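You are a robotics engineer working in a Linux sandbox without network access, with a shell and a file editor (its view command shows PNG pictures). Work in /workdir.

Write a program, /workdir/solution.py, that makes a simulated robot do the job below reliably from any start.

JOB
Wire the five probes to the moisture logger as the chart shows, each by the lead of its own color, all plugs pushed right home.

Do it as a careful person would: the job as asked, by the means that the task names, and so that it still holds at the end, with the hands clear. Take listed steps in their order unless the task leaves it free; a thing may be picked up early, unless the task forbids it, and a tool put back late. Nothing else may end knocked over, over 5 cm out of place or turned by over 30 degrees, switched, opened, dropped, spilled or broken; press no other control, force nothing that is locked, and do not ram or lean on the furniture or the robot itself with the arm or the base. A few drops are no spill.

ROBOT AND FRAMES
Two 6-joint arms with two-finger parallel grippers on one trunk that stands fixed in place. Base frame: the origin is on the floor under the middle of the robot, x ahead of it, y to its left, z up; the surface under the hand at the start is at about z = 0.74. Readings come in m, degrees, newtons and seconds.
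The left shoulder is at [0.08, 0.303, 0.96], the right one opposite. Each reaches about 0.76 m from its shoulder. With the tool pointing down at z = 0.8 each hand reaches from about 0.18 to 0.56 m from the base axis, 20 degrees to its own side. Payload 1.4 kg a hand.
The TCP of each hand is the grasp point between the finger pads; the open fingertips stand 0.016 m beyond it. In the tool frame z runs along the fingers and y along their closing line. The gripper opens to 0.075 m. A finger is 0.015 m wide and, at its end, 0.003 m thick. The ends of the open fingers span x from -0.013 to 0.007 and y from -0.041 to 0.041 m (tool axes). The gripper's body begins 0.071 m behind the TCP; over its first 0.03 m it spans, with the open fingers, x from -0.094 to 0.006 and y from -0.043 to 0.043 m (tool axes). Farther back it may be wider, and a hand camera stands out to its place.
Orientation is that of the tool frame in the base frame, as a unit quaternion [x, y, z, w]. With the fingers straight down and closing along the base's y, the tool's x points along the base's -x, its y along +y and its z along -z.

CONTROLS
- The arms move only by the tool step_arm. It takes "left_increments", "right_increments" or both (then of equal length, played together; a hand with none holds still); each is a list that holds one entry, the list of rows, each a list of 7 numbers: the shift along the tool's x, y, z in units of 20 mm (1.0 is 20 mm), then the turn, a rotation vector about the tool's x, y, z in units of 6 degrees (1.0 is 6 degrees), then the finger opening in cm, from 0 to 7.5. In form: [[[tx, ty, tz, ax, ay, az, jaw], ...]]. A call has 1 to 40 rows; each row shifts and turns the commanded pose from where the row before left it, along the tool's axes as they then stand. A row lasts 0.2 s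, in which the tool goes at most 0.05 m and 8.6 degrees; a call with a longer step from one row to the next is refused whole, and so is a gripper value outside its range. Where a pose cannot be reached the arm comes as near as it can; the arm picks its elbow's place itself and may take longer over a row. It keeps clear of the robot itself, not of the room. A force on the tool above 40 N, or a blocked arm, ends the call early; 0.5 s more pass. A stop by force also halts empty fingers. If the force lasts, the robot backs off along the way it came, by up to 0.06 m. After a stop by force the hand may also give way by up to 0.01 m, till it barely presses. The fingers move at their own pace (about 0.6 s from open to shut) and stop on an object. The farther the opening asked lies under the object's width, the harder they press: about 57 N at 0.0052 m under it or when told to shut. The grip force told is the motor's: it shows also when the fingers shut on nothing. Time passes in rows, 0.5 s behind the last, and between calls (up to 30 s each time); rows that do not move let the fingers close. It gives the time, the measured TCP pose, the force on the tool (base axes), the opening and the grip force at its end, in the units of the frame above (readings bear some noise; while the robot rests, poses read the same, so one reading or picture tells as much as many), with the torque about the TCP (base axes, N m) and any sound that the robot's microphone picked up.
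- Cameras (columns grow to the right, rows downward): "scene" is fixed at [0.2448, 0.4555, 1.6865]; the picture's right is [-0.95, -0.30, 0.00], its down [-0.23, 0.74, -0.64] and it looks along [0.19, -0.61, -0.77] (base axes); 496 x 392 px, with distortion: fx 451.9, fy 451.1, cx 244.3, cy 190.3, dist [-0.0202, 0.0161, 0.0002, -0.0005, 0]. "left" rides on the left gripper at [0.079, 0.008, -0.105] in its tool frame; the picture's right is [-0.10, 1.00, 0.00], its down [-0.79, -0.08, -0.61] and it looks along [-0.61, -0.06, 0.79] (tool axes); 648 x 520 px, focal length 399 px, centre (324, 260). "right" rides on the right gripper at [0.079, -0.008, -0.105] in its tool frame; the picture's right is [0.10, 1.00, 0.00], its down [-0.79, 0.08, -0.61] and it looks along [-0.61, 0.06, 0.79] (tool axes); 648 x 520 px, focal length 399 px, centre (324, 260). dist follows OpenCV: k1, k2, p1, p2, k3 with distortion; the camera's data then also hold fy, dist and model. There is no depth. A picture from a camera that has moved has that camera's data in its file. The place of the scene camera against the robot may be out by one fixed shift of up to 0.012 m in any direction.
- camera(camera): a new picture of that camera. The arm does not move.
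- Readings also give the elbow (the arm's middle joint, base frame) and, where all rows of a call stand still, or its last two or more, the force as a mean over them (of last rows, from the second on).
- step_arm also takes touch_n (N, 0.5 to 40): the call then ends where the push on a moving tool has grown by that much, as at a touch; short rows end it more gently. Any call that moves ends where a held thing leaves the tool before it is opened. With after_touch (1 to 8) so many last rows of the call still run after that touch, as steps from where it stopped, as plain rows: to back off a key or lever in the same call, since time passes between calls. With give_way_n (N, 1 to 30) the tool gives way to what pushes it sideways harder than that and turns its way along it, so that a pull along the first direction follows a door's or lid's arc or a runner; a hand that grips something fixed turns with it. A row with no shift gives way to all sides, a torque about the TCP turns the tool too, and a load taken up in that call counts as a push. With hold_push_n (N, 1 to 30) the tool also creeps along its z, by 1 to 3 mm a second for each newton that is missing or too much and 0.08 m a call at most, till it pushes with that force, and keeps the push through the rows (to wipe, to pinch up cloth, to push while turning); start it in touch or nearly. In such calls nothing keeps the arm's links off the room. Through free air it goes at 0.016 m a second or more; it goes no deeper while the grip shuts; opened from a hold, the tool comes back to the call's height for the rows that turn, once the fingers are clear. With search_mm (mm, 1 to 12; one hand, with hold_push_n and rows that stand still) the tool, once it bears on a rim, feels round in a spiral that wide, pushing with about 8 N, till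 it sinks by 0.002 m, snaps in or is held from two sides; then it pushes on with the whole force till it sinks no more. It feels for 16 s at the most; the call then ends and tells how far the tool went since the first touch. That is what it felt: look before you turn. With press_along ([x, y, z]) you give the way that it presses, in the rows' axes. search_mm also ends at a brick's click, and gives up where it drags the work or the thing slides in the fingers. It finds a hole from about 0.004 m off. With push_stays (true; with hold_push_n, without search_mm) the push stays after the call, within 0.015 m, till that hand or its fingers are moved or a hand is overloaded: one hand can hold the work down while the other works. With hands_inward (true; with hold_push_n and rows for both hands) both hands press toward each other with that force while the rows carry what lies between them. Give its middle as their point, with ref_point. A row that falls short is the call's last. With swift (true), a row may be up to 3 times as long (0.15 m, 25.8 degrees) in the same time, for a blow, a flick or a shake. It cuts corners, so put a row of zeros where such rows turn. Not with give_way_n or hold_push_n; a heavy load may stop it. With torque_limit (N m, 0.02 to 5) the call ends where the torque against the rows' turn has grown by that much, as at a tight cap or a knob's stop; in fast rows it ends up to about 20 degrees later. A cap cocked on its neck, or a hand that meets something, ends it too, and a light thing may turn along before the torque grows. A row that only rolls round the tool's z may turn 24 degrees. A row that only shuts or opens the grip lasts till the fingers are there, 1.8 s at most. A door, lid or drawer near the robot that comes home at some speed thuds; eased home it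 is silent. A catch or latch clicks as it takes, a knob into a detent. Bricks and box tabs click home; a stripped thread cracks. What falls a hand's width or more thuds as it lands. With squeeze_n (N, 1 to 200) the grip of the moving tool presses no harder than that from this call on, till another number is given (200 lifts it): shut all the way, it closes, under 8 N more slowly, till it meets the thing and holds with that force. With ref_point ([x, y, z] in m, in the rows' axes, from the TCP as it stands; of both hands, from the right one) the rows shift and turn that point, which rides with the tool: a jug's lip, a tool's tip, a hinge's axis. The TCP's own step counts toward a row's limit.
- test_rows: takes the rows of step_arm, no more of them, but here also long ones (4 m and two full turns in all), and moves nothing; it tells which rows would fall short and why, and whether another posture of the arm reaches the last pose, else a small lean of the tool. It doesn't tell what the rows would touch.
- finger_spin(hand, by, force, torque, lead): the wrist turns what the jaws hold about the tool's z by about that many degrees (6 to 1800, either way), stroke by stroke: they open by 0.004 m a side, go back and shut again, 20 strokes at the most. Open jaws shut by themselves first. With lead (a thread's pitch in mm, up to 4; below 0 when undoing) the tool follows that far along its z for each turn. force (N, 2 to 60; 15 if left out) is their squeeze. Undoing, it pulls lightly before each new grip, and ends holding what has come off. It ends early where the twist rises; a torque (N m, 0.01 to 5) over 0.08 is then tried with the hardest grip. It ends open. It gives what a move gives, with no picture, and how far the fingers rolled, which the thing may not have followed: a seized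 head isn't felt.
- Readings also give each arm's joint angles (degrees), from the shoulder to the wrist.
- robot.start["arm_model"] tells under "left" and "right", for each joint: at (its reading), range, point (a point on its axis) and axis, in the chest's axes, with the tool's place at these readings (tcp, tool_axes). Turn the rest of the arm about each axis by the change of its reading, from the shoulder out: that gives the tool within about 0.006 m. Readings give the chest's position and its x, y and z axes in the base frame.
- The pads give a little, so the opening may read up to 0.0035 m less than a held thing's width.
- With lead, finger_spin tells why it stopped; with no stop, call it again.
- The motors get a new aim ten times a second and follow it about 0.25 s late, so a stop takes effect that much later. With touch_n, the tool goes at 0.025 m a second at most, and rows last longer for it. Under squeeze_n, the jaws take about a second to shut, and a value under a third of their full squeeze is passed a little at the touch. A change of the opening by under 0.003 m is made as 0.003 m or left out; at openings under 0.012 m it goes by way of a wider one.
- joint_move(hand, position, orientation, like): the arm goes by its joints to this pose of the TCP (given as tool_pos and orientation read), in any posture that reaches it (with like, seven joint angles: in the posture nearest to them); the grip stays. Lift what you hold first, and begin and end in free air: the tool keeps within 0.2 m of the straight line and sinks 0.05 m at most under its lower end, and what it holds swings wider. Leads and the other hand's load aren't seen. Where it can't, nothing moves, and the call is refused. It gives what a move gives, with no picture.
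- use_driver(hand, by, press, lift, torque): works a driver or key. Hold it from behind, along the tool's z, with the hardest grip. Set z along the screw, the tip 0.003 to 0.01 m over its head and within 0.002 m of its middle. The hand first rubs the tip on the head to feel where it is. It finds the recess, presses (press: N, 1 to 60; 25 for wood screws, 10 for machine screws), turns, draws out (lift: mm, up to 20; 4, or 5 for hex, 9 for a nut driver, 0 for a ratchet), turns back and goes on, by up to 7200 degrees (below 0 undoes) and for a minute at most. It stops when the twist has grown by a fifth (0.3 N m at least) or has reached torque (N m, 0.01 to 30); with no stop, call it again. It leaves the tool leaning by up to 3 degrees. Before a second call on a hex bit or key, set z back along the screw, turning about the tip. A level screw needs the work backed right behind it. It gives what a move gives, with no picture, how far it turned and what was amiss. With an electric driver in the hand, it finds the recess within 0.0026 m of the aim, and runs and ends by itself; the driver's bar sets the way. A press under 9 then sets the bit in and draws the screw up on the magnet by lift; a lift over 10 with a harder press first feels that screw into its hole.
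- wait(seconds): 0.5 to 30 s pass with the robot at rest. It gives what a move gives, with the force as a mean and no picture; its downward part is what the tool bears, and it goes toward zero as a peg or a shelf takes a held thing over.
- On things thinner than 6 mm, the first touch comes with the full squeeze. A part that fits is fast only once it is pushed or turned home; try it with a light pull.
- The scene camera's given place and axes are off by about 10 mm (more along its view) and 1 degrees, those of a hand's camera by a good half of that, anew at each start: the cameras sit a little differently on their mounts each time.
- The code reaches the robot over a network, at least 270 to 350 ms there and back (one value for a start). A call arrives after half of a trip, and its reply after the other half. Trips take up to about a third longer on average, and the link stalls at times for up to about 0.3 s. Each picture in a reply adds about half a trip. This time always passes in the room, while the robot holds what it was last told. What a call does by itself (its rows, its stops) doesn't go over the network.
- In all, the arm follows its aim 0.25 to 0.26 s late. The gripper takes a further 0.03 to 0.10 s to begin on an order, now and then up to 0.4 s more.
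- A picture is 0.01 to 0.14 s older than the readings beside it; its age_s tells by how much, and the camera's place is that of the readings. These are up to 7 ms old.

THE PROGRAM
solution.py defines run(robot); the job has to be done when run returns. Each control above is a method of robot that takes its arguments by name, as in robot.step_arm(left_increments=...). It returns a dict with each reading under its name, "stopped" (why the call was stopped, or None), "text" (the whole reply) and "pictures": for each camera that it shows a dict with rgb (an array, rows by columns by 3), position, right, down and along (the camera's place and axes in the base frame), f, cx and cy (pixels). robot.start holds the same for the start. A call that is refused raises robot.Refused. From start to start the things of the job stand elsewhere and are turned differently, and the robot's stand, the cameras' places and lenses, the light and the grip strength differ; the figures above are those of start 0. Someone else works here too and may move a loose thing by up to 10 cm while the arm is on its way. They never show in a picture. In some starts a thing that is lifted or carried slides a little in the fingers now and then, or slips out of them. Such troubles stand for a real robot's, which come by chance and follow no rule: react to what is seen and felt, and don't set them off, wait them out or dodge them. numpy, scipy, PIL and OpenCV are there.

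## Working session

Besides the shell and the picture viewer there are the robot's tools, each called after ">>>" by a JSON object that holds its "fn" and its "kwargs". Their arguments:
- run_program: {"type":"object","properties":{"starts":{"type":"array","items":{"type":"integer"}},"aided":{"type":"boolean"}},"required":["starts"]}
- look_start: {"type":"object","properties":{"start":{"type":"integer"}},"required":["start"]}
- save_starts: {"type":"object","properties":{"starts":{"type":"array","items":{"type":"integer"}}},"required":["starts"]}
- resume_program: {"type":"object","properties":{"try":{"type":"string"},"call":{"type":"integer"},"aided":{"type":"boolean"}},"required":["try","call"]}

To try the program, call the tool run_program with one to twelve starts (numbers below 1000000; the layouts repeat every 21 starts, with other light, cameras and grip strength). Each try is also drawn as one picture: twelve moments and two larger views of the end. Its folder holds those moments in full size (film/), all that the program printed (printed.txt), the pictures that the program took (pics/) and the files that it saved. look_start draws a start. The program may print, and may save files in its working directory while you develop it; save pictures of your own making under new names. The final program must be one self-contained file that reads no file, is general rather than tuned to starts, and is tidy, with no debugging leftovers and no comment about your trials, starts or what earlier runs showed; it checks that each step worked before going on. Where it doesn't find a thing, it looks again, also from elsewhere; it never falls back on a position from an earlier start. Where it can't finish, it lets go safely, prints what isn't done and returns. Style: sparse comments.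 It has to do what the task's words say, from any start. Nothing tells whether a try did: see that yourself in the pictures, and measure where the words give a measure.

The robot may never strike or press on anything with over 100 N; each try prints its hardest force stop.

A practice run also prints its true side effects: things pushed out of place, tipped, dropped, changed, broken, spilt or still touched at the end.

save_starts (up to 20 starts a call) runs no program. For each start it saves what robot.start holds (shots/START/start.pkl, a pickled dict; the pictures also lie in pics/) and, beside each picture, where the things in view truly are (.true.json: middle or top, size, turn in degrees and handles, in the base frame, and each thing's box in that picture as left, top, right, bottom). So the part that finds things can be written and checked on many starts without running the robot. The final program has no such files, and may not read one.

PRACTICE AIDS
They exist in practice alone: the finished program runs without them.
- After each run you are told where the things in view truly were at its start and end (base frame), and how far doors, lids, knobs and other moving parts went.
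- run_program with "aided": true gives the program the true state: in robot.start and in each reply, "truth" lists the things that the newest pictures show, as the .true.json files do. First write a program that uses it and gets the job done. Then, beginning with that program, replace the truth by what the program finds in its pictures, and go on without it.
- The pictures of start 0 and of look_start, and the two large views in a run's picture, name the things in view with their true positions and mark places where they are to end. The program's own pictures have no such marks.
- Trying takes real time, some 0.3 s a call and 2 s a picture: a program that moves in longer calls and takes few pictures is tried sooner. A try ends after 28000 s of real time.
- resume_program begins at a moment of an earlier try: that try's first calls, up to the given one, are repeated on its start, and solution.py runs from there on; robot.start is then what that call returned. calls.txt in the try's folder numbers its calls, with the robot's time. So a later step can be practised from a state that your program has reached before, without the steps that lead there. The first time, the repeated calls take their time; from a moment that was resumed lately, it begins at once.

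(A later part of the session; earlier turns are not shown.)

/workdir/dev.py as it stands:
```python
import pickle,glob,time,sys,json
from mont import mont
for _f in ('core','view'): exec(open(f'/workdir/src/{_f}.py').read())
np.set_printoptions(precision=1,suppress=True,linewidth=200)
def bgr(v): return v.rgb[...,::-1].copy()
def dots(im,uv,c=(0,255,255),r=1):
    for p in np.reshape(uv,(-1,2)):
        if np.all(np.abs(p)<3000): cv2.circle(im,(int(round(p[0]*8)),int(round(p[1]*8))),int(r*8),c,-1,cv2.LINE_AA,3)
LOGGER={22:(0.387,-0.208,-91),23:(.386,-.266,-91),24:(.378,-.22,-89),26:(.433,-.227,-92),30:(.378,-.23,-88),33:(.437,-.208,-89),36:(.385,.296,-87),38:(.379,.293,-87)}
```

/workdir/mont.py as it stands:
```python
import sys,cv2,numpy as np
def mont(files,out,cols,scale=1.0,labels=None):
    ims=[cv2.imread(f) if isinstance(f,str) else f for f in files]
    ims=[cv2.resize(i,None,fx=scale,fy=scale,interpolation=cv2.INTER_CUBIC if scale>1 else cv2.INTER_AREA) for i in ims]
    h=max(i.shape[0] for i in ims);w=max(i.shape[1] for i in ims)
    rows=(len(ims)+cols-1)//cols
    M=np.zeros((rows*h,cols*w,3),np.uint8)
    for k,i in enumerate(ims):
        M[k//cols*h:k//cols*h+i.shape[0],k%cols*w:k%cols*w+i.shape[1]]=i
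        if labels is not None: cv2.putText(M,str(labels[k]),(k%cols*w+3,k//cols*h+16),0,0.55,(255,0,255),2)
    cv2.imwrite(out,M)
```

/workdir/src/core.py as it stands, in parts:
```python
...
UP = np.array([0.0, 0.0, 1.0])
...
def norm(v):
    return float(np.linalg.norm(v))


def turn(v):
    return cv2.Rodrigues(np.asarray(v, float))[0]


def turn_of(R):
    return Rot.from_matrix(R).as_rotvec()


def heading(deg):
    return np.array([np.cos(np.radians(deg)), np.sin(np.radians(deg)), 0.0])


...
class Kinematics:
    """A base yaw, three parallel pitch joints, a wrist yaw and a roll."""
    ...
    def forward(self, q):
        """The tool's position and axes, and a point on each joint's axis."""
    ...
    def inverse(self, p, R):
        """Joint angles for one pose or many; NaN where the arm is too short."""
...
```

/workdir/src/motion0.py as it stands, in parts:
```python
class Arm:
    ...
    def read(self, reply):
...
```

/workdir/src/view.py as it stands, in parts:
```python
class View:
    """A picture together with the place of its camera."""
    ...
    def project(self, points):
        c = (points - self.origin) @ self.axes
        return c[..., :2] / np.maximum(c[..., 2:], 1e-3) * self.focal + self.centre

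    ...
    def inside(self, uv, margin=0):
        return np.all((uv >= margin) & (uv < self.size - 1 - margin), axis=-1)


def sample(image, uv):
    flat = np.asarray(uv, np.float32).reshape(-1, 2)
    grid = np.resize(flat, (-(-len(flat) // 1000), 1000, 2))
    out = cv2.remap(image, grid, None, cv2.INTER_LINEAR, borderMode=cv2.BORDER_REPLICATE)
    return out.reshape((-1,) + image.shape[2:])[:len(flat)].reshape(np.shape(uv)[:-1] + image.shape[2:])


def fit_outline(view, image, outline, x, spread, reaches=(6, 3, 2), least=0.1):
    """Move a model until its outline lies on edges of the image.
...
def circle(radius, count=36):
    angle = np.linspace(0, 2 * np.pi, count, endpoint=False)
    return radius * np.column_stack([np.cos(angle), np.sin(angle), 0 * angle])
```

View /workdir/v/a.png

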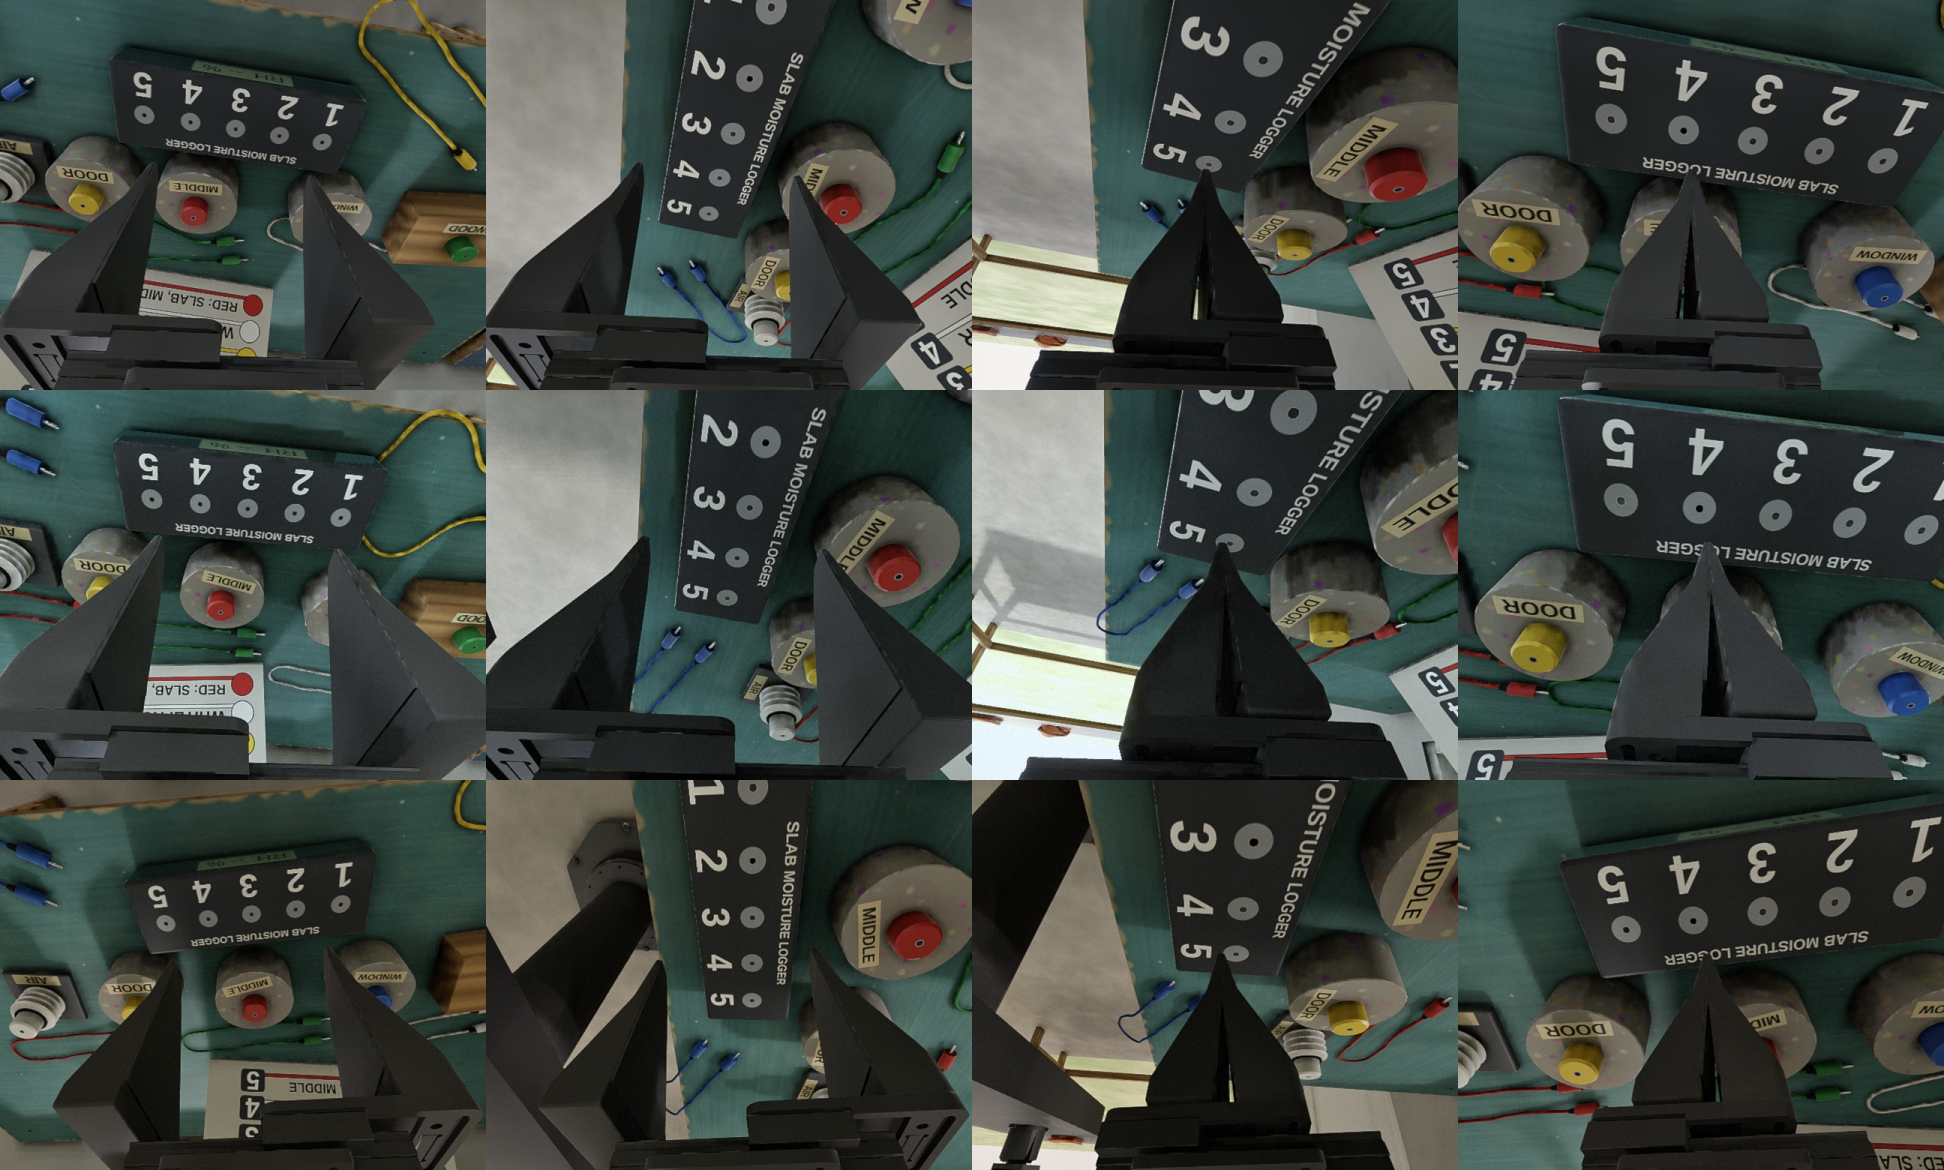

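```bash
cd /workdir && cat > t1.py <<'EOF'
from dev import *
def ring_kernel(r):
    n=int(np.ceil(r)); k=np.zeros((2*n+1,2*n+1),np.uint8)
    for p in circle(r,24): k[int(round(p[1]))+n,int(round(p[0]))+n]=1
    return k
class Plan:
    def __init__(s,view,z,cell=0.001):
        h=1.25*(view.origin[2]-z); s.cell=cell
        s.corner=np.r_[view.origin[:2]-h,z]; n=int(2*h/cell)
        g=np.zeros((n,n,3)); g[...,1],g[...,0]=np.mgrid[:n,:n]*cell
        s.P=g+s.corner; uv=view.project(s.P); s.tone=sample(view.tone,uv); s.seen=view.inside(uv,2)&(uv[...,1]<400)
def peaks(score,least,size):
    return np.argwhere((score>least)&(score==cv2.dilate(score,np.ones((size,size),np.uint8))))
def rings(view):
    pl=Plan(view,0.786); g=pl.tone.mean(2)
    inner=cv2.erode(np.where(pl.seen,g,0),ring_kernel(6)); outer=cv2.dilate(g,ring_kernel(13))
    out=[]
    for i,j in peaks(cv2.GaussianBlur(inner-outer,(0,0),1),0.2,15):
        c=pl.P[i,j]
        x,ok=fit_outline(view,view.tone.mean(2),lambda x:[np.r_[x[:2],0.786]+circle(r)@np.array([[1+x[2],x[4],0],[x[4],1+x[3],0],[0,0,1]]) for r in(0.0096,0.0097)],[*c[:2],0,0,0],np.array([.005,.005,.2,.2,.1]),(4,2))
        if ok.mean()>0.8: out.append(np.r_[x[:2],0.786])
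    return np.array(out).reshape(-1,3)
def sockets(view):
    pl=Plan(view,0.81); t=pl.tone
    lo=cv2.erode(t,ring_kernel(6)|0); hi=cv2.dilate(t,ring_kernel(6))
    lo=np.minimum(lo,cv2.erode(t,ring_kernel(10))); hi=np.maximum(hi,cv2.dilate(t,ring_kernel(10)))
    c=np.argmax(lo,axis=2)[...,None]
    dot=np.take_along_axis(lo-cv2.GaussianBlur(t,(0,0),0.8),c,2)[...,0]
    even=np.take_along_axis(hi-lo,c,2)[...,0]
    out=[]
    for i,j in peaks((dot*(even<0.35)*pl.seen).astype(np.float32),0.15,15):
        m=(lo[i,j]+hi[i,j])/2
        out.append((pl.P[i,j],m[0]-m[1],m[2]-m[1],m[1],dot[i,j],even[i,j]))
    return out
if __name__=='__main__':
  np.set_printoptions(precision=3)
  for s in map(int,sys.argv[1:]):
    r=pickle.load(open(f'runs/012_start{s}/rec.pkl','rb')); ims=[]
    for k,x in enumerate(r):
        v=View(x['pic']); im=bgr(v); t0=time.time(); R=rings(v); S=sockets(v)
        dots(im,v.project(R),(0,255,255),3)
        for q in S: dots(im,v.project(q[0]),(255,0,255),3); print(s,k,q[0],np.array(q[1:]))
        ims.append(im)
    mont(ims,'v/a.png',5,0.6)
EOF
python3 t1.py 22
```

```text
22 0 [0.551 0.497 0.81 ] [-0.226  0.152  4.473  0.3    0.096]
22 0 [0.333 0.501 0.81 ] [-0.222  0.148  4.428  0.566  0.167]
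22 1 [0.579 0.366 0.81 ] [-0.377 -0.11   4.579  0.614  0.106]
22 1 [0.589 0.5   0.81 ] [-0.221  0.144  4.431  0.86   0.095]
22 1 [0.606 0.617 0.81 ] [ 0.649 -0.275  4.014  0.964  0.327]
22 1 [0.617 0.784 0.81 ] [ 0.683 -0.346  3.993  0.445  0.338]
22 2 [0.518 0.101 0.81 ] [-0.632 -0.66   4.695  0.402  0.048]
22 2 [0.609 0.315 0.81 ] [-0.371 -0.113  4.609  0.787  0.086]
22 2 [0.614 0.457 0.81 ] [-0.228  0.141  4.512  0.905  0.105]
22 3 [0.349 0.32  0.81 ] [-0.385 -0.127  4.454  0.194  0.167]
22 3 [0.353 0.457 0.81 ] [-0.234  0.139  4.399  0.561  0.148]
22 4 [ 0.523 -0.102  0.81 ] [-0.351  0.429  4.415  0.164  0.096]
22 4 [0.187 0.081 0.81 ] [ 0.012 -0.058  4.36   0.251  0.328]
22 5 [ 0.517 -0.089  0.81 ] [-0.404  0.467  4.346  0.299  0.061]
22 5 [0.521 0.085 0.81 ] [-0.672 -0.699  4.603  0.51   0.07 ]
22 6 [ 0.336 -0.71   0.81 ] [-0.317 -0.094  4.917  0.364  0.068]
22 6 [ 0.472 -0.5    0.81 ] [-0.016 -0.069  5.331  0.714  0.04 ]
22 7 [ 0.583 -0.711  0.81 ] [-0.335 -0.087  4.829  0.367  0.147]
22 7 [ 0.357 -0.709  0.81 ] [-0.314 -0.092  4.967  0.168  0.059]
22 7 [ 0.468 -0.497  0.81 ] [-0.014 -0.072  5.344  1.063  0.034]
22 8 [ 0.463 -0.501  0.81 ] [-0.01  -0.064  5.219  0.736  0.103]
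22 8 [ 0.505 -0.351  0.81 ] [ 0.093 -0.862  5.177  1.054  0.021]
22 8 [ 0.506 -0.208  0.81 ] [ 1.034 -0.201  3.905  0.838  0.04 ]
22 8 [ 0.509 -0.063  0.81 ] [-0.458  0.474  4.429  0.661  0.043]
22 9 [ 0.46  -0.501  0.81 ] [-0.016 -0.075  5.198  0.652  0.055]
22 9 [ 0.504 -0.351  0.81 ] [ 0.072 -0.547  5.204  0.476  0.031]
22 9 [ 0.578 -0.347  0.81 ] [-0.369 -0.179  4.702  0.187  0.285]
22 9 [ 0.508 -0.209  0.81 ] [ 1.015 -0.206  3.9    0.261  0.063]
22 10 [ 0.5   -0.211  0.81 ] [ 0.999 -0.191  3.943  0.598  0.033]
22 11 [ 0.501 -0.213  0.81 ] [ 1.013 -0.19   3.88   1.067  0.022]
22 11 [ 0.505 -0.071  0.81 ] [-0.492  0.517  4.281  0.733  0.025]
22 12 [ 0.504 -0.21   0.81 ] [ 0.955 -0.182  3.997  0.377  0.044]
22 13 [ 0.507 -0.207  0.81 ] [ 1.043 -0.203  3.905  1.047  0.023]
22 17 [ 0.509 -0.213  0.81 ] [ 1.104 -0.214  3.809  1.193  0.023]
```

View /workdir/v/a.png

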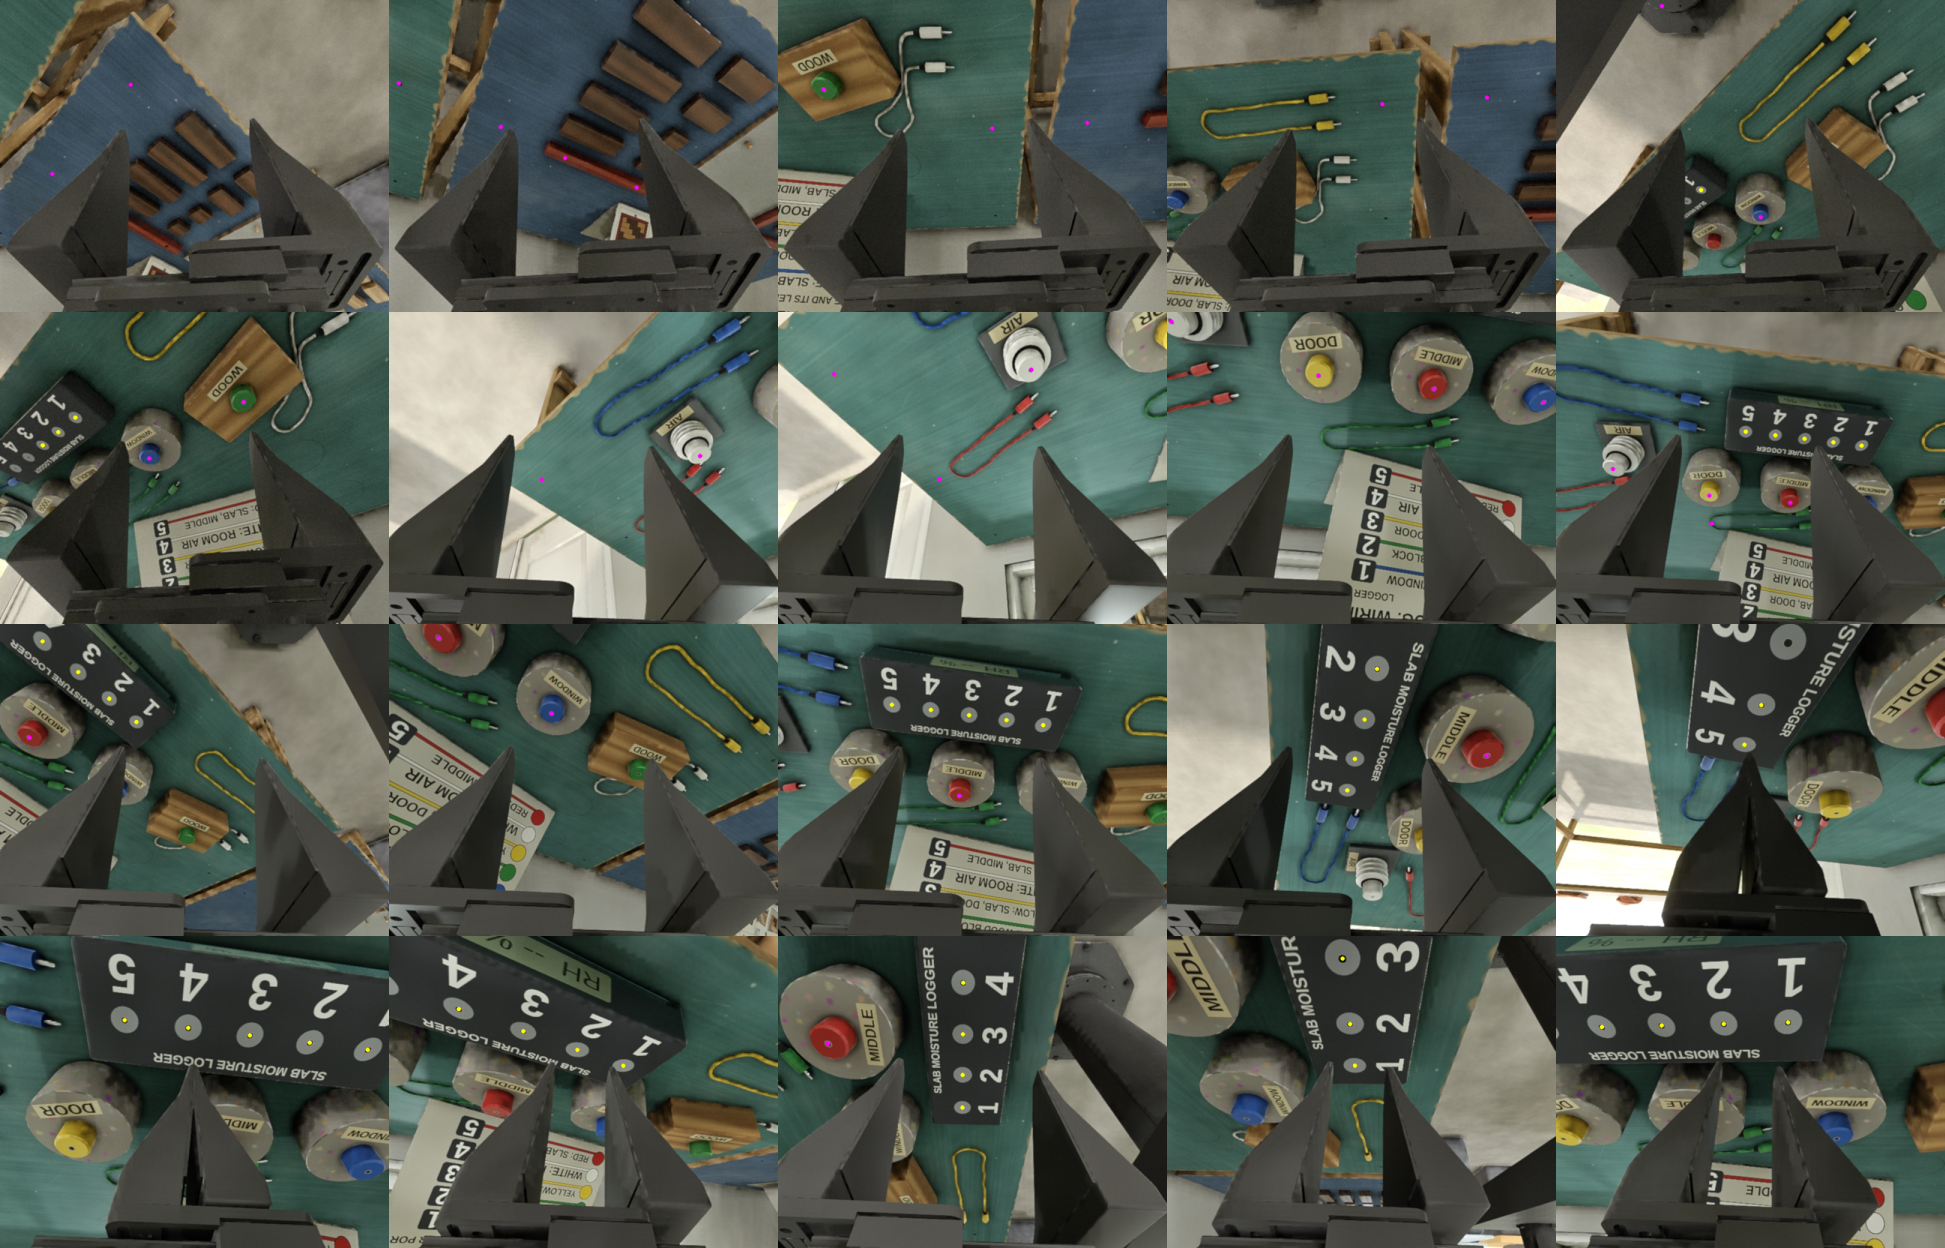

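```bash
cd /workdir && cat > t2.py <<'EOF'
from t1 import *
import os
np.set_printoptions(precision=2)
NAMES={'oak':'green','air probe':'white','window':'blue','door':'yellow','middle':'red'}
if not os.path.exists('obs.pkl'):
  D={}
  for s in LOGGER:
    r=pickle.load(open(f'runs/012_start{s}/rec.pkl','rb')); L=LOGGER[s]
    socks={}
    for x in r:
        for t in x['truth']:
            for n,c in NAMES.items():
                if t['name'].startswith(n): socks[c]=np.r_[t['centre'][:2],0.81]
    a=heading(L[2]); ports=np.array([np.r_[L[:2],0.786]+0.007*np.cross(UP,a)+a*0.0464*k for k in range(-2,3)])
    obs=[]
    for k,x in enumerate(r):
        v=View(x['pic']); R=rings(v); S=sockets(v); o=[]
        for p in R:
            d=np.linalg.norm(ports-p,axis=1)
            if d.min()<0.022: o.append((int(d.argmin()),v.project(p)))
        for q in S:
            for i,(c,p) in enumerate(sorted(socks.items())):
                if norm(p-q[0])<0.04: o.append((5+i,v.project(q[0]))); print(s,k,c,np.array(q[1:]))
        obs.append(dict(side=x['side'],p=x['p'],R=x['R'],q=x['q'],aim=x['aim'],o=o,origin=v.origin,axes=v.axes,f=v.focal,c=v.centre))
    D[s]=(obs,ports,np.array([p for c,p in sorted(socks.items())]))
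  pickle.dump(D,open('obs.pkl','wb'))
EOF
python3 t2.py > t2.out; python3 - <<'EOF'
import re,numpy as np,collections
d=collections.defaultdict(list)
for l in open('/workdir/t2.out'):
    a=l.replace('[',' ').replace(']',' ').split(); d[a[2]].append(list(map(float,a[3:])))
np.set_printoptions(precision=2,suppress=True)
for c,v in d.items(): v=np.array(v); print(c,len(v),'med',np.median(v,0),'lo',np.percentile(v,3,axis=0),'hi',np.percentile(v,97,axis=0))
EOF
cat > t3.py <<'EOF'
from dev import *
np.set_printoptions(precision=2)
D=pickle.load(open('obs.pkl','rb'))
def gravity(kin,q):
    p,R,P=kin.forward(q)
    # mass points
    pts=[(P[1]+P[2])/2,(P[2]+P[3])/2,P[4],p-R[:,2]*0.09]; m=[1.0,0.8,0.5,0.7]
    ax=[]; Rr=np.eye(3)
    for i,d in enumerate(q-kin.at):
        ax.append(Rr@kin.axis[i]); Rr=Rr@turn(kin.axis[i]*d)
    first=[0,0,1,2,3,3]
    return np.array([sum(np.cross(pts[k]-P[i],-9.81*m[k]*UP)@ax[i] for k in range(first[i],4)) for i in range(6)])
for s,(obs,ports,socks) in D.items():
    st=pickle.load(open(f'shots/{s}/start.pkl','rb'))
    kin={k:Kinematics(st,k) for k in('left','right')}
    main='left' if ports[0,1]>0.1 else 'right'
    O=[o for o in obs if o['side']==main]
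    M=np.array([o['R'].T@(o['origin']-o['p']) for o in O]); MR=np.array([turn_of(o['R'].T@o['axes']) for o in O])
    if s==22: print((M*1000).T, np.degrees(MR).T)
    m=np.median(M,0); mr=turn(np.median(MR,0)); K=kin[main]
    for i,o in enumerate(O):
        o['g']=gravity(K,o['q']); o['dir']=np.sign(o['q']-O[i-1]['q']) if i else np.zeros(6)
    O=[o for o in O if o['o']]
    for mode in range(4):
        sp=np.r_[np.radians([3]*6),[0.005]*3,np.radians([0.7]*3),0.01,[0.003]*2,0.02,[0.002]*10,0.001,0.001,[np.radians(0.3 if mode&1 else 1e-5)]*6,[np.radians(0.3 if mode&2 else 1e-5)]*6]
        def res(y):
            x=y*sp; c=ports[2]+[x[13],x[14],x[26]]
            Lm=np.vstack([c+(ports-ports[2])@turn(UP*x[15]).T*(1+x[27]/0.0464),socks+np.c_[x[16:26].reshape(5,2),np.zeros(5)]])
            out=[]
            for o in O:
                p,R,_=K.forward(o['q']+x[:6]+x[28:34]*o['g']+x[34:40]*o['dir'])
                org=p+R@(m+x[6:9]); ax=R@turn(x[9:12])@mr
                cc=(Lm[[i for i,_ in o['o']]]-org)@ax
                out.append((cc[:,:2]/cc[:,2:]*o['f']*(1+x[12])+o['c']-np.array([u for _,u in o['o']])).ravel())
            return np.r_[np.concatenate(out),y]
        r=least_squares(res,np.zeros(40),loss='soft_l1',f_scale=2); x=r.x*sp
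        print(s,mode,'rms',np.sqrt(np.mean(r.fun[:-40]**2)).round(2),'off',np.degrees(x[:6]),'mount',x[6:9]*1000,np.degrees(x[9:12]),'f',x[12].round(3),'dz,sp',x[26:28]*1000, *(['sag',np.degrees(x[28:34]),'back',np.degrees(x[34:])] if mode==3 else []))
EOF
python3 t3.py
```

```text
green 23 med [-0.71 -0.65  4.53  0.54  0.06] lo [-0.82 -0.73  4.4   0.22  0.04] hi [-0.35 -0.44  4.68  1.04  0.17]
blue 18 med [-0.46  0.53  4.28  0.79  0.07] lo [-0.57  0.45  4.1   0.23  0.03] hi [-0.35  0.6   4.42  1.14  0.12]
white 27 med [-0.01 -0.04  5.19  0.92  0.04] lo [-0.08 -0.08  5.06  0.62  0.02] hi [0.04 0.02 5.33 1.48 0.11]
yellow 16 med [ 0.1  -0.83  5.06  1.08  0.03] lo [ 0.04 -0.97  4.93  0.44  0.02] hi [ 0.14 -0.27  5.26  1.45  0.07]
red 28 med [ 1.02 -0.14  3.88  0.98  0.04] lo [ 0.74 -0.21  3.59  0.31  0.02] hi [1.19 0.03 4.15 1.51 0.07]
[[  78.02   78.01   78.79   78.84   79.11   79.17   78.41   78.16   78.58   78.78   79.16   80.06   79.93   78.21]
 [  -7.73   -8.14   -8.57   -8.34   -8.76   -8.94   -8.48   -7.14   -7.05   -8.67   -9.27   -8.78   -8.42   -8.2 ]
 [-104.61 -104.23 -104.06 -104.39 -104.57 -104.6  -104.31 -104.44 -103.85 -104.07 -104.57 -104.24 -104.7  -104.09]] [[-30.57 -30.64 -30.63 -30.67 -30.54 -30.53 -30.57 -30.62 -30.63 -30.69 -30.63 -30.64 -30.5  -30.52]
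 [-27.68 -27.7  -27.81 -27.79 -27.79 -27.76 -27.77 -27.69 -27.81 -27.81 -27.77 -27.79 -27.89 -27.79]
 [ 81.16  81.24  81.14  81.28  81.24  81.21  81.23  81.28  81.16  81.1   81.12  81.17  81.24  81.33]]
22 0 rms 0.88 off [ 0.53  0.24  0.66 -0.47  0.97 -0.09] mount [-5.81  2.25  1.63] [-0.11  0.02 -0.08] f -0.015 dz,sp [-1.61 -0.69]
22 1 rms 0.84 off [ 0.52  0.28  1.09 -0.28  0.93 -0.09] mount [-5.46  2.29  2.44] [-0.08  0.04 -0.08] f -0.014 dz,sp [-1.83 -0.67]
22 2 rms 0.47 off [ 0.72  0.44  0.12  0.05  1.27 -0.01] mount [-4.73  0.94  2.8 ] [-0.48 -0.24 -0.03] f -0.011 dz,sp [-0.49 -0.97]
22 3 rms 0.45 off [ 0.71  0.58  0.26  0.2   1.26 -0.03] mount [-4.6   0.97  3.01] [-0.46 -0.27 -0.03] f -0.01 dz,sp [-0.57 -0.94] sag [-0.   -0.01 -0.08  0.14 -0.16 -0.  ] back [-0.11 -0.08 -0.05 -0.04  0.    0.05]Traceback (most recent call last):
  File "/workdir/t3.py", line 36, in <module>
    r=least_squares(res,np.zeros(40),loss='soft_l1',f_scale=2); x=r.x*sp
    return func(*args, **kwargs)
    vector_fun = VectorFunction(
        fun_wrapped,
    ...<6 lines>...
        workers=workers
    )
    self._update_fun()
    ~~~~~~~~~~~~~~~~^^
    self.f = self.fun_wrapped(xp_copy(self.x))
             ~~~~~~~~~~~~~~~~^^^^^^^^^^^^^^^^^
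    return np.atleast_1d(self.fun(x))
                         ~~~~~~~~^^^
    return self.f(x, *self.args, **self.kwargs)
           ~~~~~~^^^^^^^^^^^^^^^^^^^^^^^^^^^^^^
  File "/workdir/t3.py", line 28, in res
    Lm=np.vstack([c+(ports-ports[2])@turn(UP*x[15]).T*(1+x[27]/0.0464),socks+np.c_[x[16:26].reshape(5,2),np.zeros(5)]])
                                                                       ~~~~~^~~~~~~~~~~~~~~~~~~~~~~~~~~~~~~~~~~~~~~~~
ValueError: operands could not be broadcast together with shapes (4,3) (5,3) 
```

```bash
cd /workdir && python3 - <<'EOF'
s=open('t3.py').read()
s=s.replace("    st=pickle.load","    socks=np.vstack([socks,np.zeros((5-len(socks),3))])\n    st=pickle.load")
s=s.replace("    m=np.median(M,0); mr=turn(np.median(MR,0)); K=kin[main]",
"""    K=kin[main]; v0=View(st['pictures'][main]); R0=Rot.from_quat(st[main+'_orientation']).as_matrix()
    m=R0.T@(v0.origin-st[main+'_tool_pos']); mr=R0.T@v0.axes; print('start mount',m*1000,np.median(M,0)*1000)
    for o in O:
        Rt=o['axes']@mr.T; qq=K.inverse(o['origin']-Rt@m,Rt); o['q']=qq""")
s=s.replace("for mode in range(4)","for mode in (0,2,3)").replace("if s==22: print","if 0: print")
open('t3.py','w').write(s)
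EOF
python3 t3.py
```

```text
start mount [  78.7   -8.8 -104.3] [  78.79   -8.45 -104.35]
22 0 rms 0.85 off [ 0.64  0.25  0.59 -0.33  0.96 -0.07] mount [-6.07  1.62  1.79] [-0.11 -0.03 -0.05] f -0.012 dz,sp [-1.51 -0.78]
22 2 rms 0.5 off [0.82 0.45 0.05 0.1  1.27 0.  ] mount [-5.01  0.37  2.96] [-0.47 -0.28 -0.  ] f -0.009 dz,sp [-0.62 -0.97]
22 3 rms 0.45 off [ 0.79  0.26  0.39  0.24  1.22 -0.02] mount [-5.05  0.45  3.29] [-0.42 -0.25 -0.01] f -0.007 dz,sp [-0.53 -0.99] sag [ 0.    0.02 -0.1   0.22 -0.2  -0.  ] back [-0.1  -0.09 -0.04 -0.03 -0.01 -0.09]
start mount [  78.71   -6.66 -104.46] [  78.81   -7.06 -104.34]
23 0 rms 0.91 off [ 0.19  0.11  0.59  1.35  0.65 -2.31] mount [  4.35   4.36 -10.21] [-0.03  0.69 -0.3 ] f -0.013 dz,sp [-1.74 -0.33]
23 2 rms 0.63 off [ 0.47  0.59 -0.02  1.91  1.02 -2.06] mount [ 6.04  2.64 -8.98] [-0.48  0.17 -0.23] f -0.009 dz,sp [-0.41 -0.72]
23 3 rms 0.57 off [ 0.52  2.71 -0.68  2.34  1.15 -2.08] mount [ 6.51  2.57 -8.43] [-0.55 -0.15 -0.23] f -0.016 dz,sp [-1.   -0.49] sag [ 0.   -0.2  -0.12  0.13 -0.17 -0.  ] back [-0.14 -0.04 -0.03 -0.04  0.07 -0.02]
start mount [  79.03   -6.3  -104.17] [  78.96   -6.55 -104.16]
24 0 rms 0.87 off [ 0.82  0.61 -0.25 -1.6   1.78 -2.04] mount [-1.99  1.21 -1.89] [-0.   -0.05 -0.15] f -0.002 dz,sp [-3.21 -1.01]
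24 2 rms 0.67 off [ 1.    0.51 -0.26 -1.45  2.04 -1.96] mount [-2.68  0.12 -1.33] [-0.27 -0.09 -0.1 ] f -0.003 dz,sp [-1.38 -1.33]
24 3 rms 0.56 off [ 0.95 -1.41  0.79 -1.47  1.85 -1.99] mount [-3.05  0.49 -1.43] [-0.09  0.24 -0.12] f 0.007 dz,sp [-0.11 -1.65] sag [ 0.    0.19 -0.08  0.29  0.15 -0.  ] back [-0.07 -0.15 -0.07 -0.01 -0.01  0.07]
start mount [  79.48   -9.54 -104.  ] [  79.3    -9.   -104.26]
26 0 rms 1.02 off [-0.37 -0.35  1.71 -0.46 -0.24  4.16] mount [-8.81  6.97  0.47] [-0.06  0.07 -0.03] f -0.017 dz,sp [-3.1  -0.59]
26 2 rms 0.52 off [-0.18  0.53  0.51  0.06 -0.06  4.14] mount [-7.89  6.78 -1.7 ] [-0.11 -0.01 -0.03] f -0.007 dz,sp [-0.97 -1.13]
26 3 rms 0.46 off [-0.21  0.19  1.2   0.25 -0.1   4.13] mount [-7.91  6.81 -2.04] [-0.06  0.12 -0.03] f -0.003 dz,sp [-0.75 -1.08] sag [-0.    0.04 -0.2   0.24 -0.19  0.  ] back [-0.18 -0.08 -0.05 -0.08 -0.04 -0.07]
start mount [  79.02   -9.04 -104.47] [  79.08   -8.96 -104.32]
30 0 rms 1.03 off [ 0.33 -0.18  1.47  2.37  0.13 -2.4 ] mount [-11.2   -1.39  -0.81] [ 0.07  0.53 -0.04] f -0.009 dz,sp [-0.4  -0.67]
30 2 rms 0.73 off [ 0.31  0.09  0.22  3.17  0.39 -2.1 ] mount [-8.33 -2.65  4.08] [-0.31 -0.17  0.02] f -0.013 dz,sp [-0.29 -0.51]
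30 3 rms 0.75 off [ 0.15  2.66 -0.81  3.63  0.49 -2.19] mount [-7.1  -2.45  3.73] [-0.29 -0.47  0.01] f -0.018 dz,sp [-1.46  0.14] sag [-0.   -0.25 -0.14  0.24 -0.41 -0.  ] back [-0.14  0.    0.07  0.01  0.02 -0.06]
start mount [  78.11   -8.65 -104.34] [  78.42   -8.63 -104.24]
33 0 rms 1.0 off [ 0.16 -0.04  1.29  0.05  0.54 -1.1 ] mount [-8.58  6.77 -0.67] [ 0.35  0.86 -0.28] f -0.021 dz,sp [-1.22 -0.79]
33 2 rms 0.68 off [ 0.34  0.39  0.6   0.53  0.82 -1.02] mount [-6.77  5.16 -0.08] [-0.05  0.49 -0.23] f -0.016 dz,sp [-1.13 -0.86]
33 3 rms 0.53 off [ 0.28 -0.1   0.68  0.64  0.76 -1.13] mount [-6.32  5.29  0.48] [ 0.05  0.45 -0.24] f -0.012 dz,sp [-0.68 -0.92] sag [-0.    0.03  0.01  0.44 -0.36 -0.  ] back [-0.07 -0.17 -0.15 -0.13  0.02  0.07]
start mount [  80.03    8.05 -104.35] [  79.8     8.22 -104.4 ]
36 0 rms 11.7 off [0.41 0.45 0.93 1.2  1.4  0.39] mount [  6.14   2.14 -20.29] [ 1.51  1.92 -0.09] f 0.01 dz,sp [-0.22 -0.97]
36 2 rms 6.84 off [ 1.81  3.12  1.46 -1.77  2.38  1.3 ] mount [  6.51   5.28 -19.57] [ 2.81  0.22 -0.26] f 0.014 dz,sp [ 4.14 -4.27]
36 3 rms 7.0 off [ 1.85  6.09 -9.08 -3.88  2.49  1.25] mount [  9.86   5.08 -20.47] [ 2.98 -0.64 -0.24] f 0.002 dz,sp [-0.48 -3.73] sag [-0.   -0.3   2.8   0.41  0.08  0.01] back [-0.6  -0.64  0.1   0.52  0.86 -0.38]
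start mount [  77.9     7.75 -103.68] [  78.01    8.19 -103.46]
38 0 rms 0.94 off [ 0.02  0.43  0.55 -0.71  0.43  1.56] mount [  3.69  -2.28 -19.63] [ 0.14 -0.82  0.02] f -0.015 dz,sp [-1.43 -0.89]
38 2 rms 0.51 off [ 0.21  0.61  0.16 -0.32  0.58  1.65] mount [  4.61  -1.64 -18.7 ] [ 0.26 -1.05 -0.01] f -0.012 dz,sp [-0.61 -1.1 ]
38 3 rms 0.48 off [ 0.21  0.45  0.6  -0.11  0.58  1.65] mount [  4.92  -1.61 -18.52] [ 0.26 -0.99 -0.01] f -0.009 dz,sp [-0.46 -1.11] sag [-0.    0.01 -0.15  0.24 -0.12 -0.  ] back [-0.13 -0.06 -0.03 -0.02 -0.05  0.05]
```

```bash
cd /workdir && python3 -c "
from dev import *
for s in range(40):
    T=[t for c in ['scene','left','right'] for t in json.load(open(f'shots/{s}/pics/000_{c}.true.json'))['things']]
    st=pickle.load(open(f'shots/{s}/start.pkl','rb'))
    print(s,sorted({t['foot_top_z'][0] for t in T if 'foot_top_z' in t and ('plug' in t['name'] or 'logger' in t['name'])}),st['chest position'],st['left_tool_pos'],end=' | ' if s%2==0 else '\n')
print(st.keys()); print(st['text'][:1500])
ims=[]
for s in (22,23,26,30,33,36,38):
    r=pickle.load(open(f'runs/012_start{s}/rec.pkl','rb'))
    ims+=[r[k]['pic']['rgb'][140:340,60:560,::-1].copy() for k in (12,15,16)]
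mont(ims,'v/a.png',3,1.0)
"
```

```text
0 [0.74] [0.0001, -0.0, 0.9601] [0.3149, 0.3458, 0.9716] | 1 [0.74] [-0.0001, -0.0, 0.9598] [0.2728, 0.0032, 0.9735]
2 [0.74] [0.0, 0.0001, 0.9601] [0.317, 0.3473, 0.9707] | 3 [0.738, 0.74] [-0.0002, -0.0, 0.9598] [0.3146, 0.3557, 0.9692]
4 [0.74] [0.0002, -0.0001, 0.9601] [0.3144, 0.3551, 0.9689] | 5 [0.74] [-0.0001, 0.0, 0.96] [0.3118, 0.3648, 0.9696]
6 [0.738, 0.74] [0.0002, 0.0, 0.96] [0.3113, 0.365, 0.9702] | 7 [0.739, 0.74] [-0.0, -0.0, 0.9599] [0.2692, -0.0216, 0.9739]
8 [0.74] [0.0001, -0.0001, 0.9599] [0.3146, 0.3547, 0.9709] | 9 [0.74] [0.0001, 0.0001, 0.96] [0.3141, 0.3538, 0.9718]
10 [0.74] [-0.0002, 0.0001, 0.9601] [0.3161, 0.3463, 0.9701] | 11 [0.74] [0.0001, 0.0003, 0.9598] [0.3142, 0.3559, 0.9683]
12 [0.74] [-0.0001, 0.0, 0.9599] [0.3103, 0.3638, 0.9677] | 13 [0.74] [-0.0001, -0.0, 0.96] [0.3142, 0.3563, 0.968]
14 [0.74] [0.0, -0.0001, 0.9601] [0.3114, 0.365, 0.9694] | 15 [0.738, 0.74] [0.0001, 0.0001, 0.9599] [0.1662, 0.5432, 1.0174]
16 [0.74] [0.0001, 0.0001, 0.9599] [0.3139, 0.355, 0.9684] | 17 [0.74] [-0.0001, -0.0, 0.9599] [0.2676, 0.3488, 0.9705]
18 [0.74] [0.0001, -0.0001, 0.9599] [0.3144, 0.3551, 0.9678] | 19 [0.74] [-0.0001, -0.0001, 0.9598] [0.3143, 0.3537, 0.9693]
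20 [0.74] [0.0001, -0.0002, 0.9599] [0.2711, -0.0321, 0.9745] | 21 [0.74] [-0.0001, -0.0, 0.96] [0.3152, 0.3451, 0.9704]
22 [0.74] [0.0, -0.0001, 0.9601] [0.3142, 0.3559, 0.9683] | 23 [0.74] [0.0, -0.0001, 0.9598] [0.3159, 0.3456, 0.9711]
24 [0.738, 0.74] [-0.0, 0.0002, 0.9601] [0.3136, 0.3548, 0.9699] | 25 [0.74] [-0.0, 0.0001, 0.9599] [0.3145, 0.3549, 0.9684]
26 [0.74] [0.0002, -0.0, 0.9601] [0.3125, 0.3653, 0.9689] | 27 [0.738, 0.74] [-0.0, 0.0001, 0.9599] [0.311, 0.3647, 0.9705]
28 [0.739, 0.74] [0.0002, -0.0001, 0.9599] [0.27, -0.0063, 0.9737] | 29 [0.74] [0.0002, 0.0001, 0.9599] [0.2733, 0.0069, 0.9729]
30 [0.74] [-0.0, 0.0, 0.9599] [0.3139, 0.3535, 0.9719] | 31 [0.74] [-0.0001, 0.0003, 0.9601] [0.3175, 0.347, 0.9703]
32 [0.74] [-0.0, -0.0001, 0.9601] [0.3134, 0.3551, 0.9679] | 33 [0.74] [0.0001, 0.0, 0.9601] [0.3104, 0.3641, 0.9674]
34 [0.74] [-0.0001, -0.0, 0.9601] [0.3138, 0.3551, 0.9679] | 35 [0.74] [0.0, 0.0002, 0.96] [0.3115, 0.3643, 0.9681]
36 [0.738, 0.74] [-0.0003, 0.0, 0.9599] [0.1679, 0.5469, 1.0282] | 37 [0.74] [-0.0001, 0.0, 0.96] [0.272, 0.0075, 0.9737]
38 [0.74] [-0.0001, 0.0, 0.96] [0.2752, 0.3512, 0.9707] | 39 [0.74] [0.0001, 0.0, 0.9599] [0.3147, 0.3552, 0.994]
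dict_keys(['stopped', 'text', 't', 'left_tool_pos', 'left_orientation', 'left_ft_force', 'left_ft_torque', 'left_opening', 'left_finger_force', 'left_joint angles', 'left_elbow', 'right_tool_pos', 'right_orientation', 'right_ft_force', 'right_ft_torque', 'right_opening', 'right_finger_force', 'right_joint angles', 'right_elbow', 'chest position', 'chest axes', 'pictures', 'arm_model'])
t: 0.0
left_tool_pos: [0.3147, 0.3552, 0.994]
left_orientation: [-0.003, 1.0, 0.003, -0.01]
left_ft_force: [0.9, 0.2, -0.4]
left_ft_torque: [0.05, 0.02, 0.02]
left_opening: 0.075
left_finger_force: 0.1
left_joint angles: [-10.2, 7.9, 0.0, 93.1, 80.0, 90.6, -9.8]
left_elbow: [0.1149, 0.3101, 1.2211]
right_tool_pos: [0.275, -0.3325, 1.0129]
right_orientation: [-0.008, 1.0, -0.001, 0.002]
right_ft_force: [-0.8, 0.4, 0.2]
right_ft_torque: [0.01, -0.04, 0.01]
right_opening: 0.075
right_finger_force: 0.1
right_joint angles: [-7.0, -2.3, 0.0, 99.3, 82.7, 90.0, -7.9]
right_elbow: [0.0692, -0.3009, 1.2241]
chest position: [0.0001, 0.0, 0.9599]
chest axes: [[1.0, 0.0, 0.0], [0.0, 1.0, 0.0], [0.0, 0.0, 1.0]]
```

View /workdir/v/a.png

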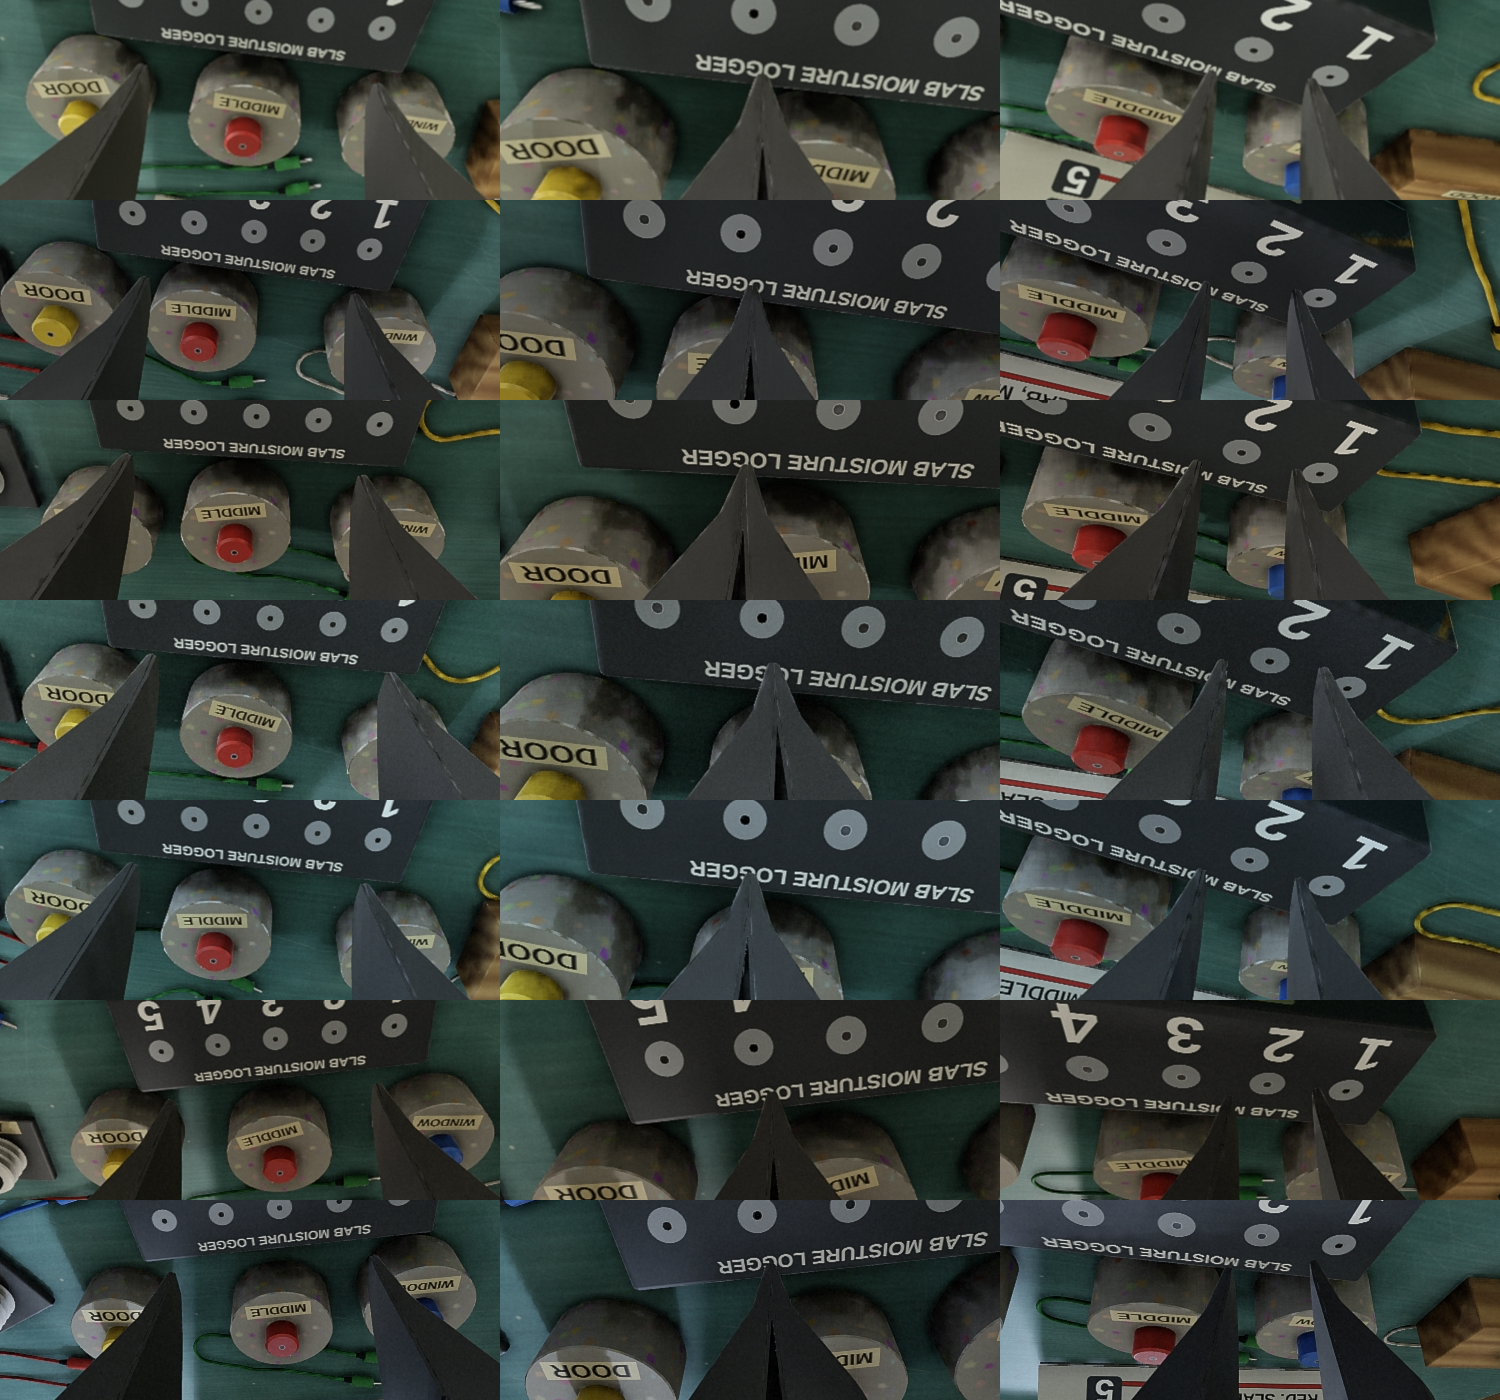

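```bash
cd /workdir && cat >> t3.py <<'EOF'
        if mode==2:
            rec=pickle.load(open(f'runs/012_start{s}/rec.pkl','rb'))
            k=[i for i,e in enumerate(rec) if e['side']==main][2]; v=View(rec[k]['pic']); v.origin=m+x[6:9]; v.axes=turn(x[9:12])@mr; v.focal*=1+x[12]
            im=cv2.resize(np.uint8(255*(bgr(v)/255.)**0.6),None,fx=3,fy=3,interpolation=cv2.INTER_CUBIC); w=rec[k]['opening']/2
            for sg in(-1,1):
                P=np.array([[0.007,sg*w,0.016],[0.007,sg*(w+.003),0.016],[-0.004,sg*w,0.016],[0.007,sg*w,0],[0.007,sg*w,-0.02],[0.007,sg*w,-0.04]])
                dots(im,v.project(P)*3+1,(0,255,255),1.5)
            IM.append(np.hstack([im[480:900,510:810],im[480:900,1170:1470]]))
mont(IM,'v/a.png',3,1)
EOF
sed -i 's/^D=pickle.load/IM=[];D=pickle.load/; s/for mode in (0,2,3)/for mode in (2,)/' t3.py; python3 t3.py >/dev/null
```

```text
(no output)
```

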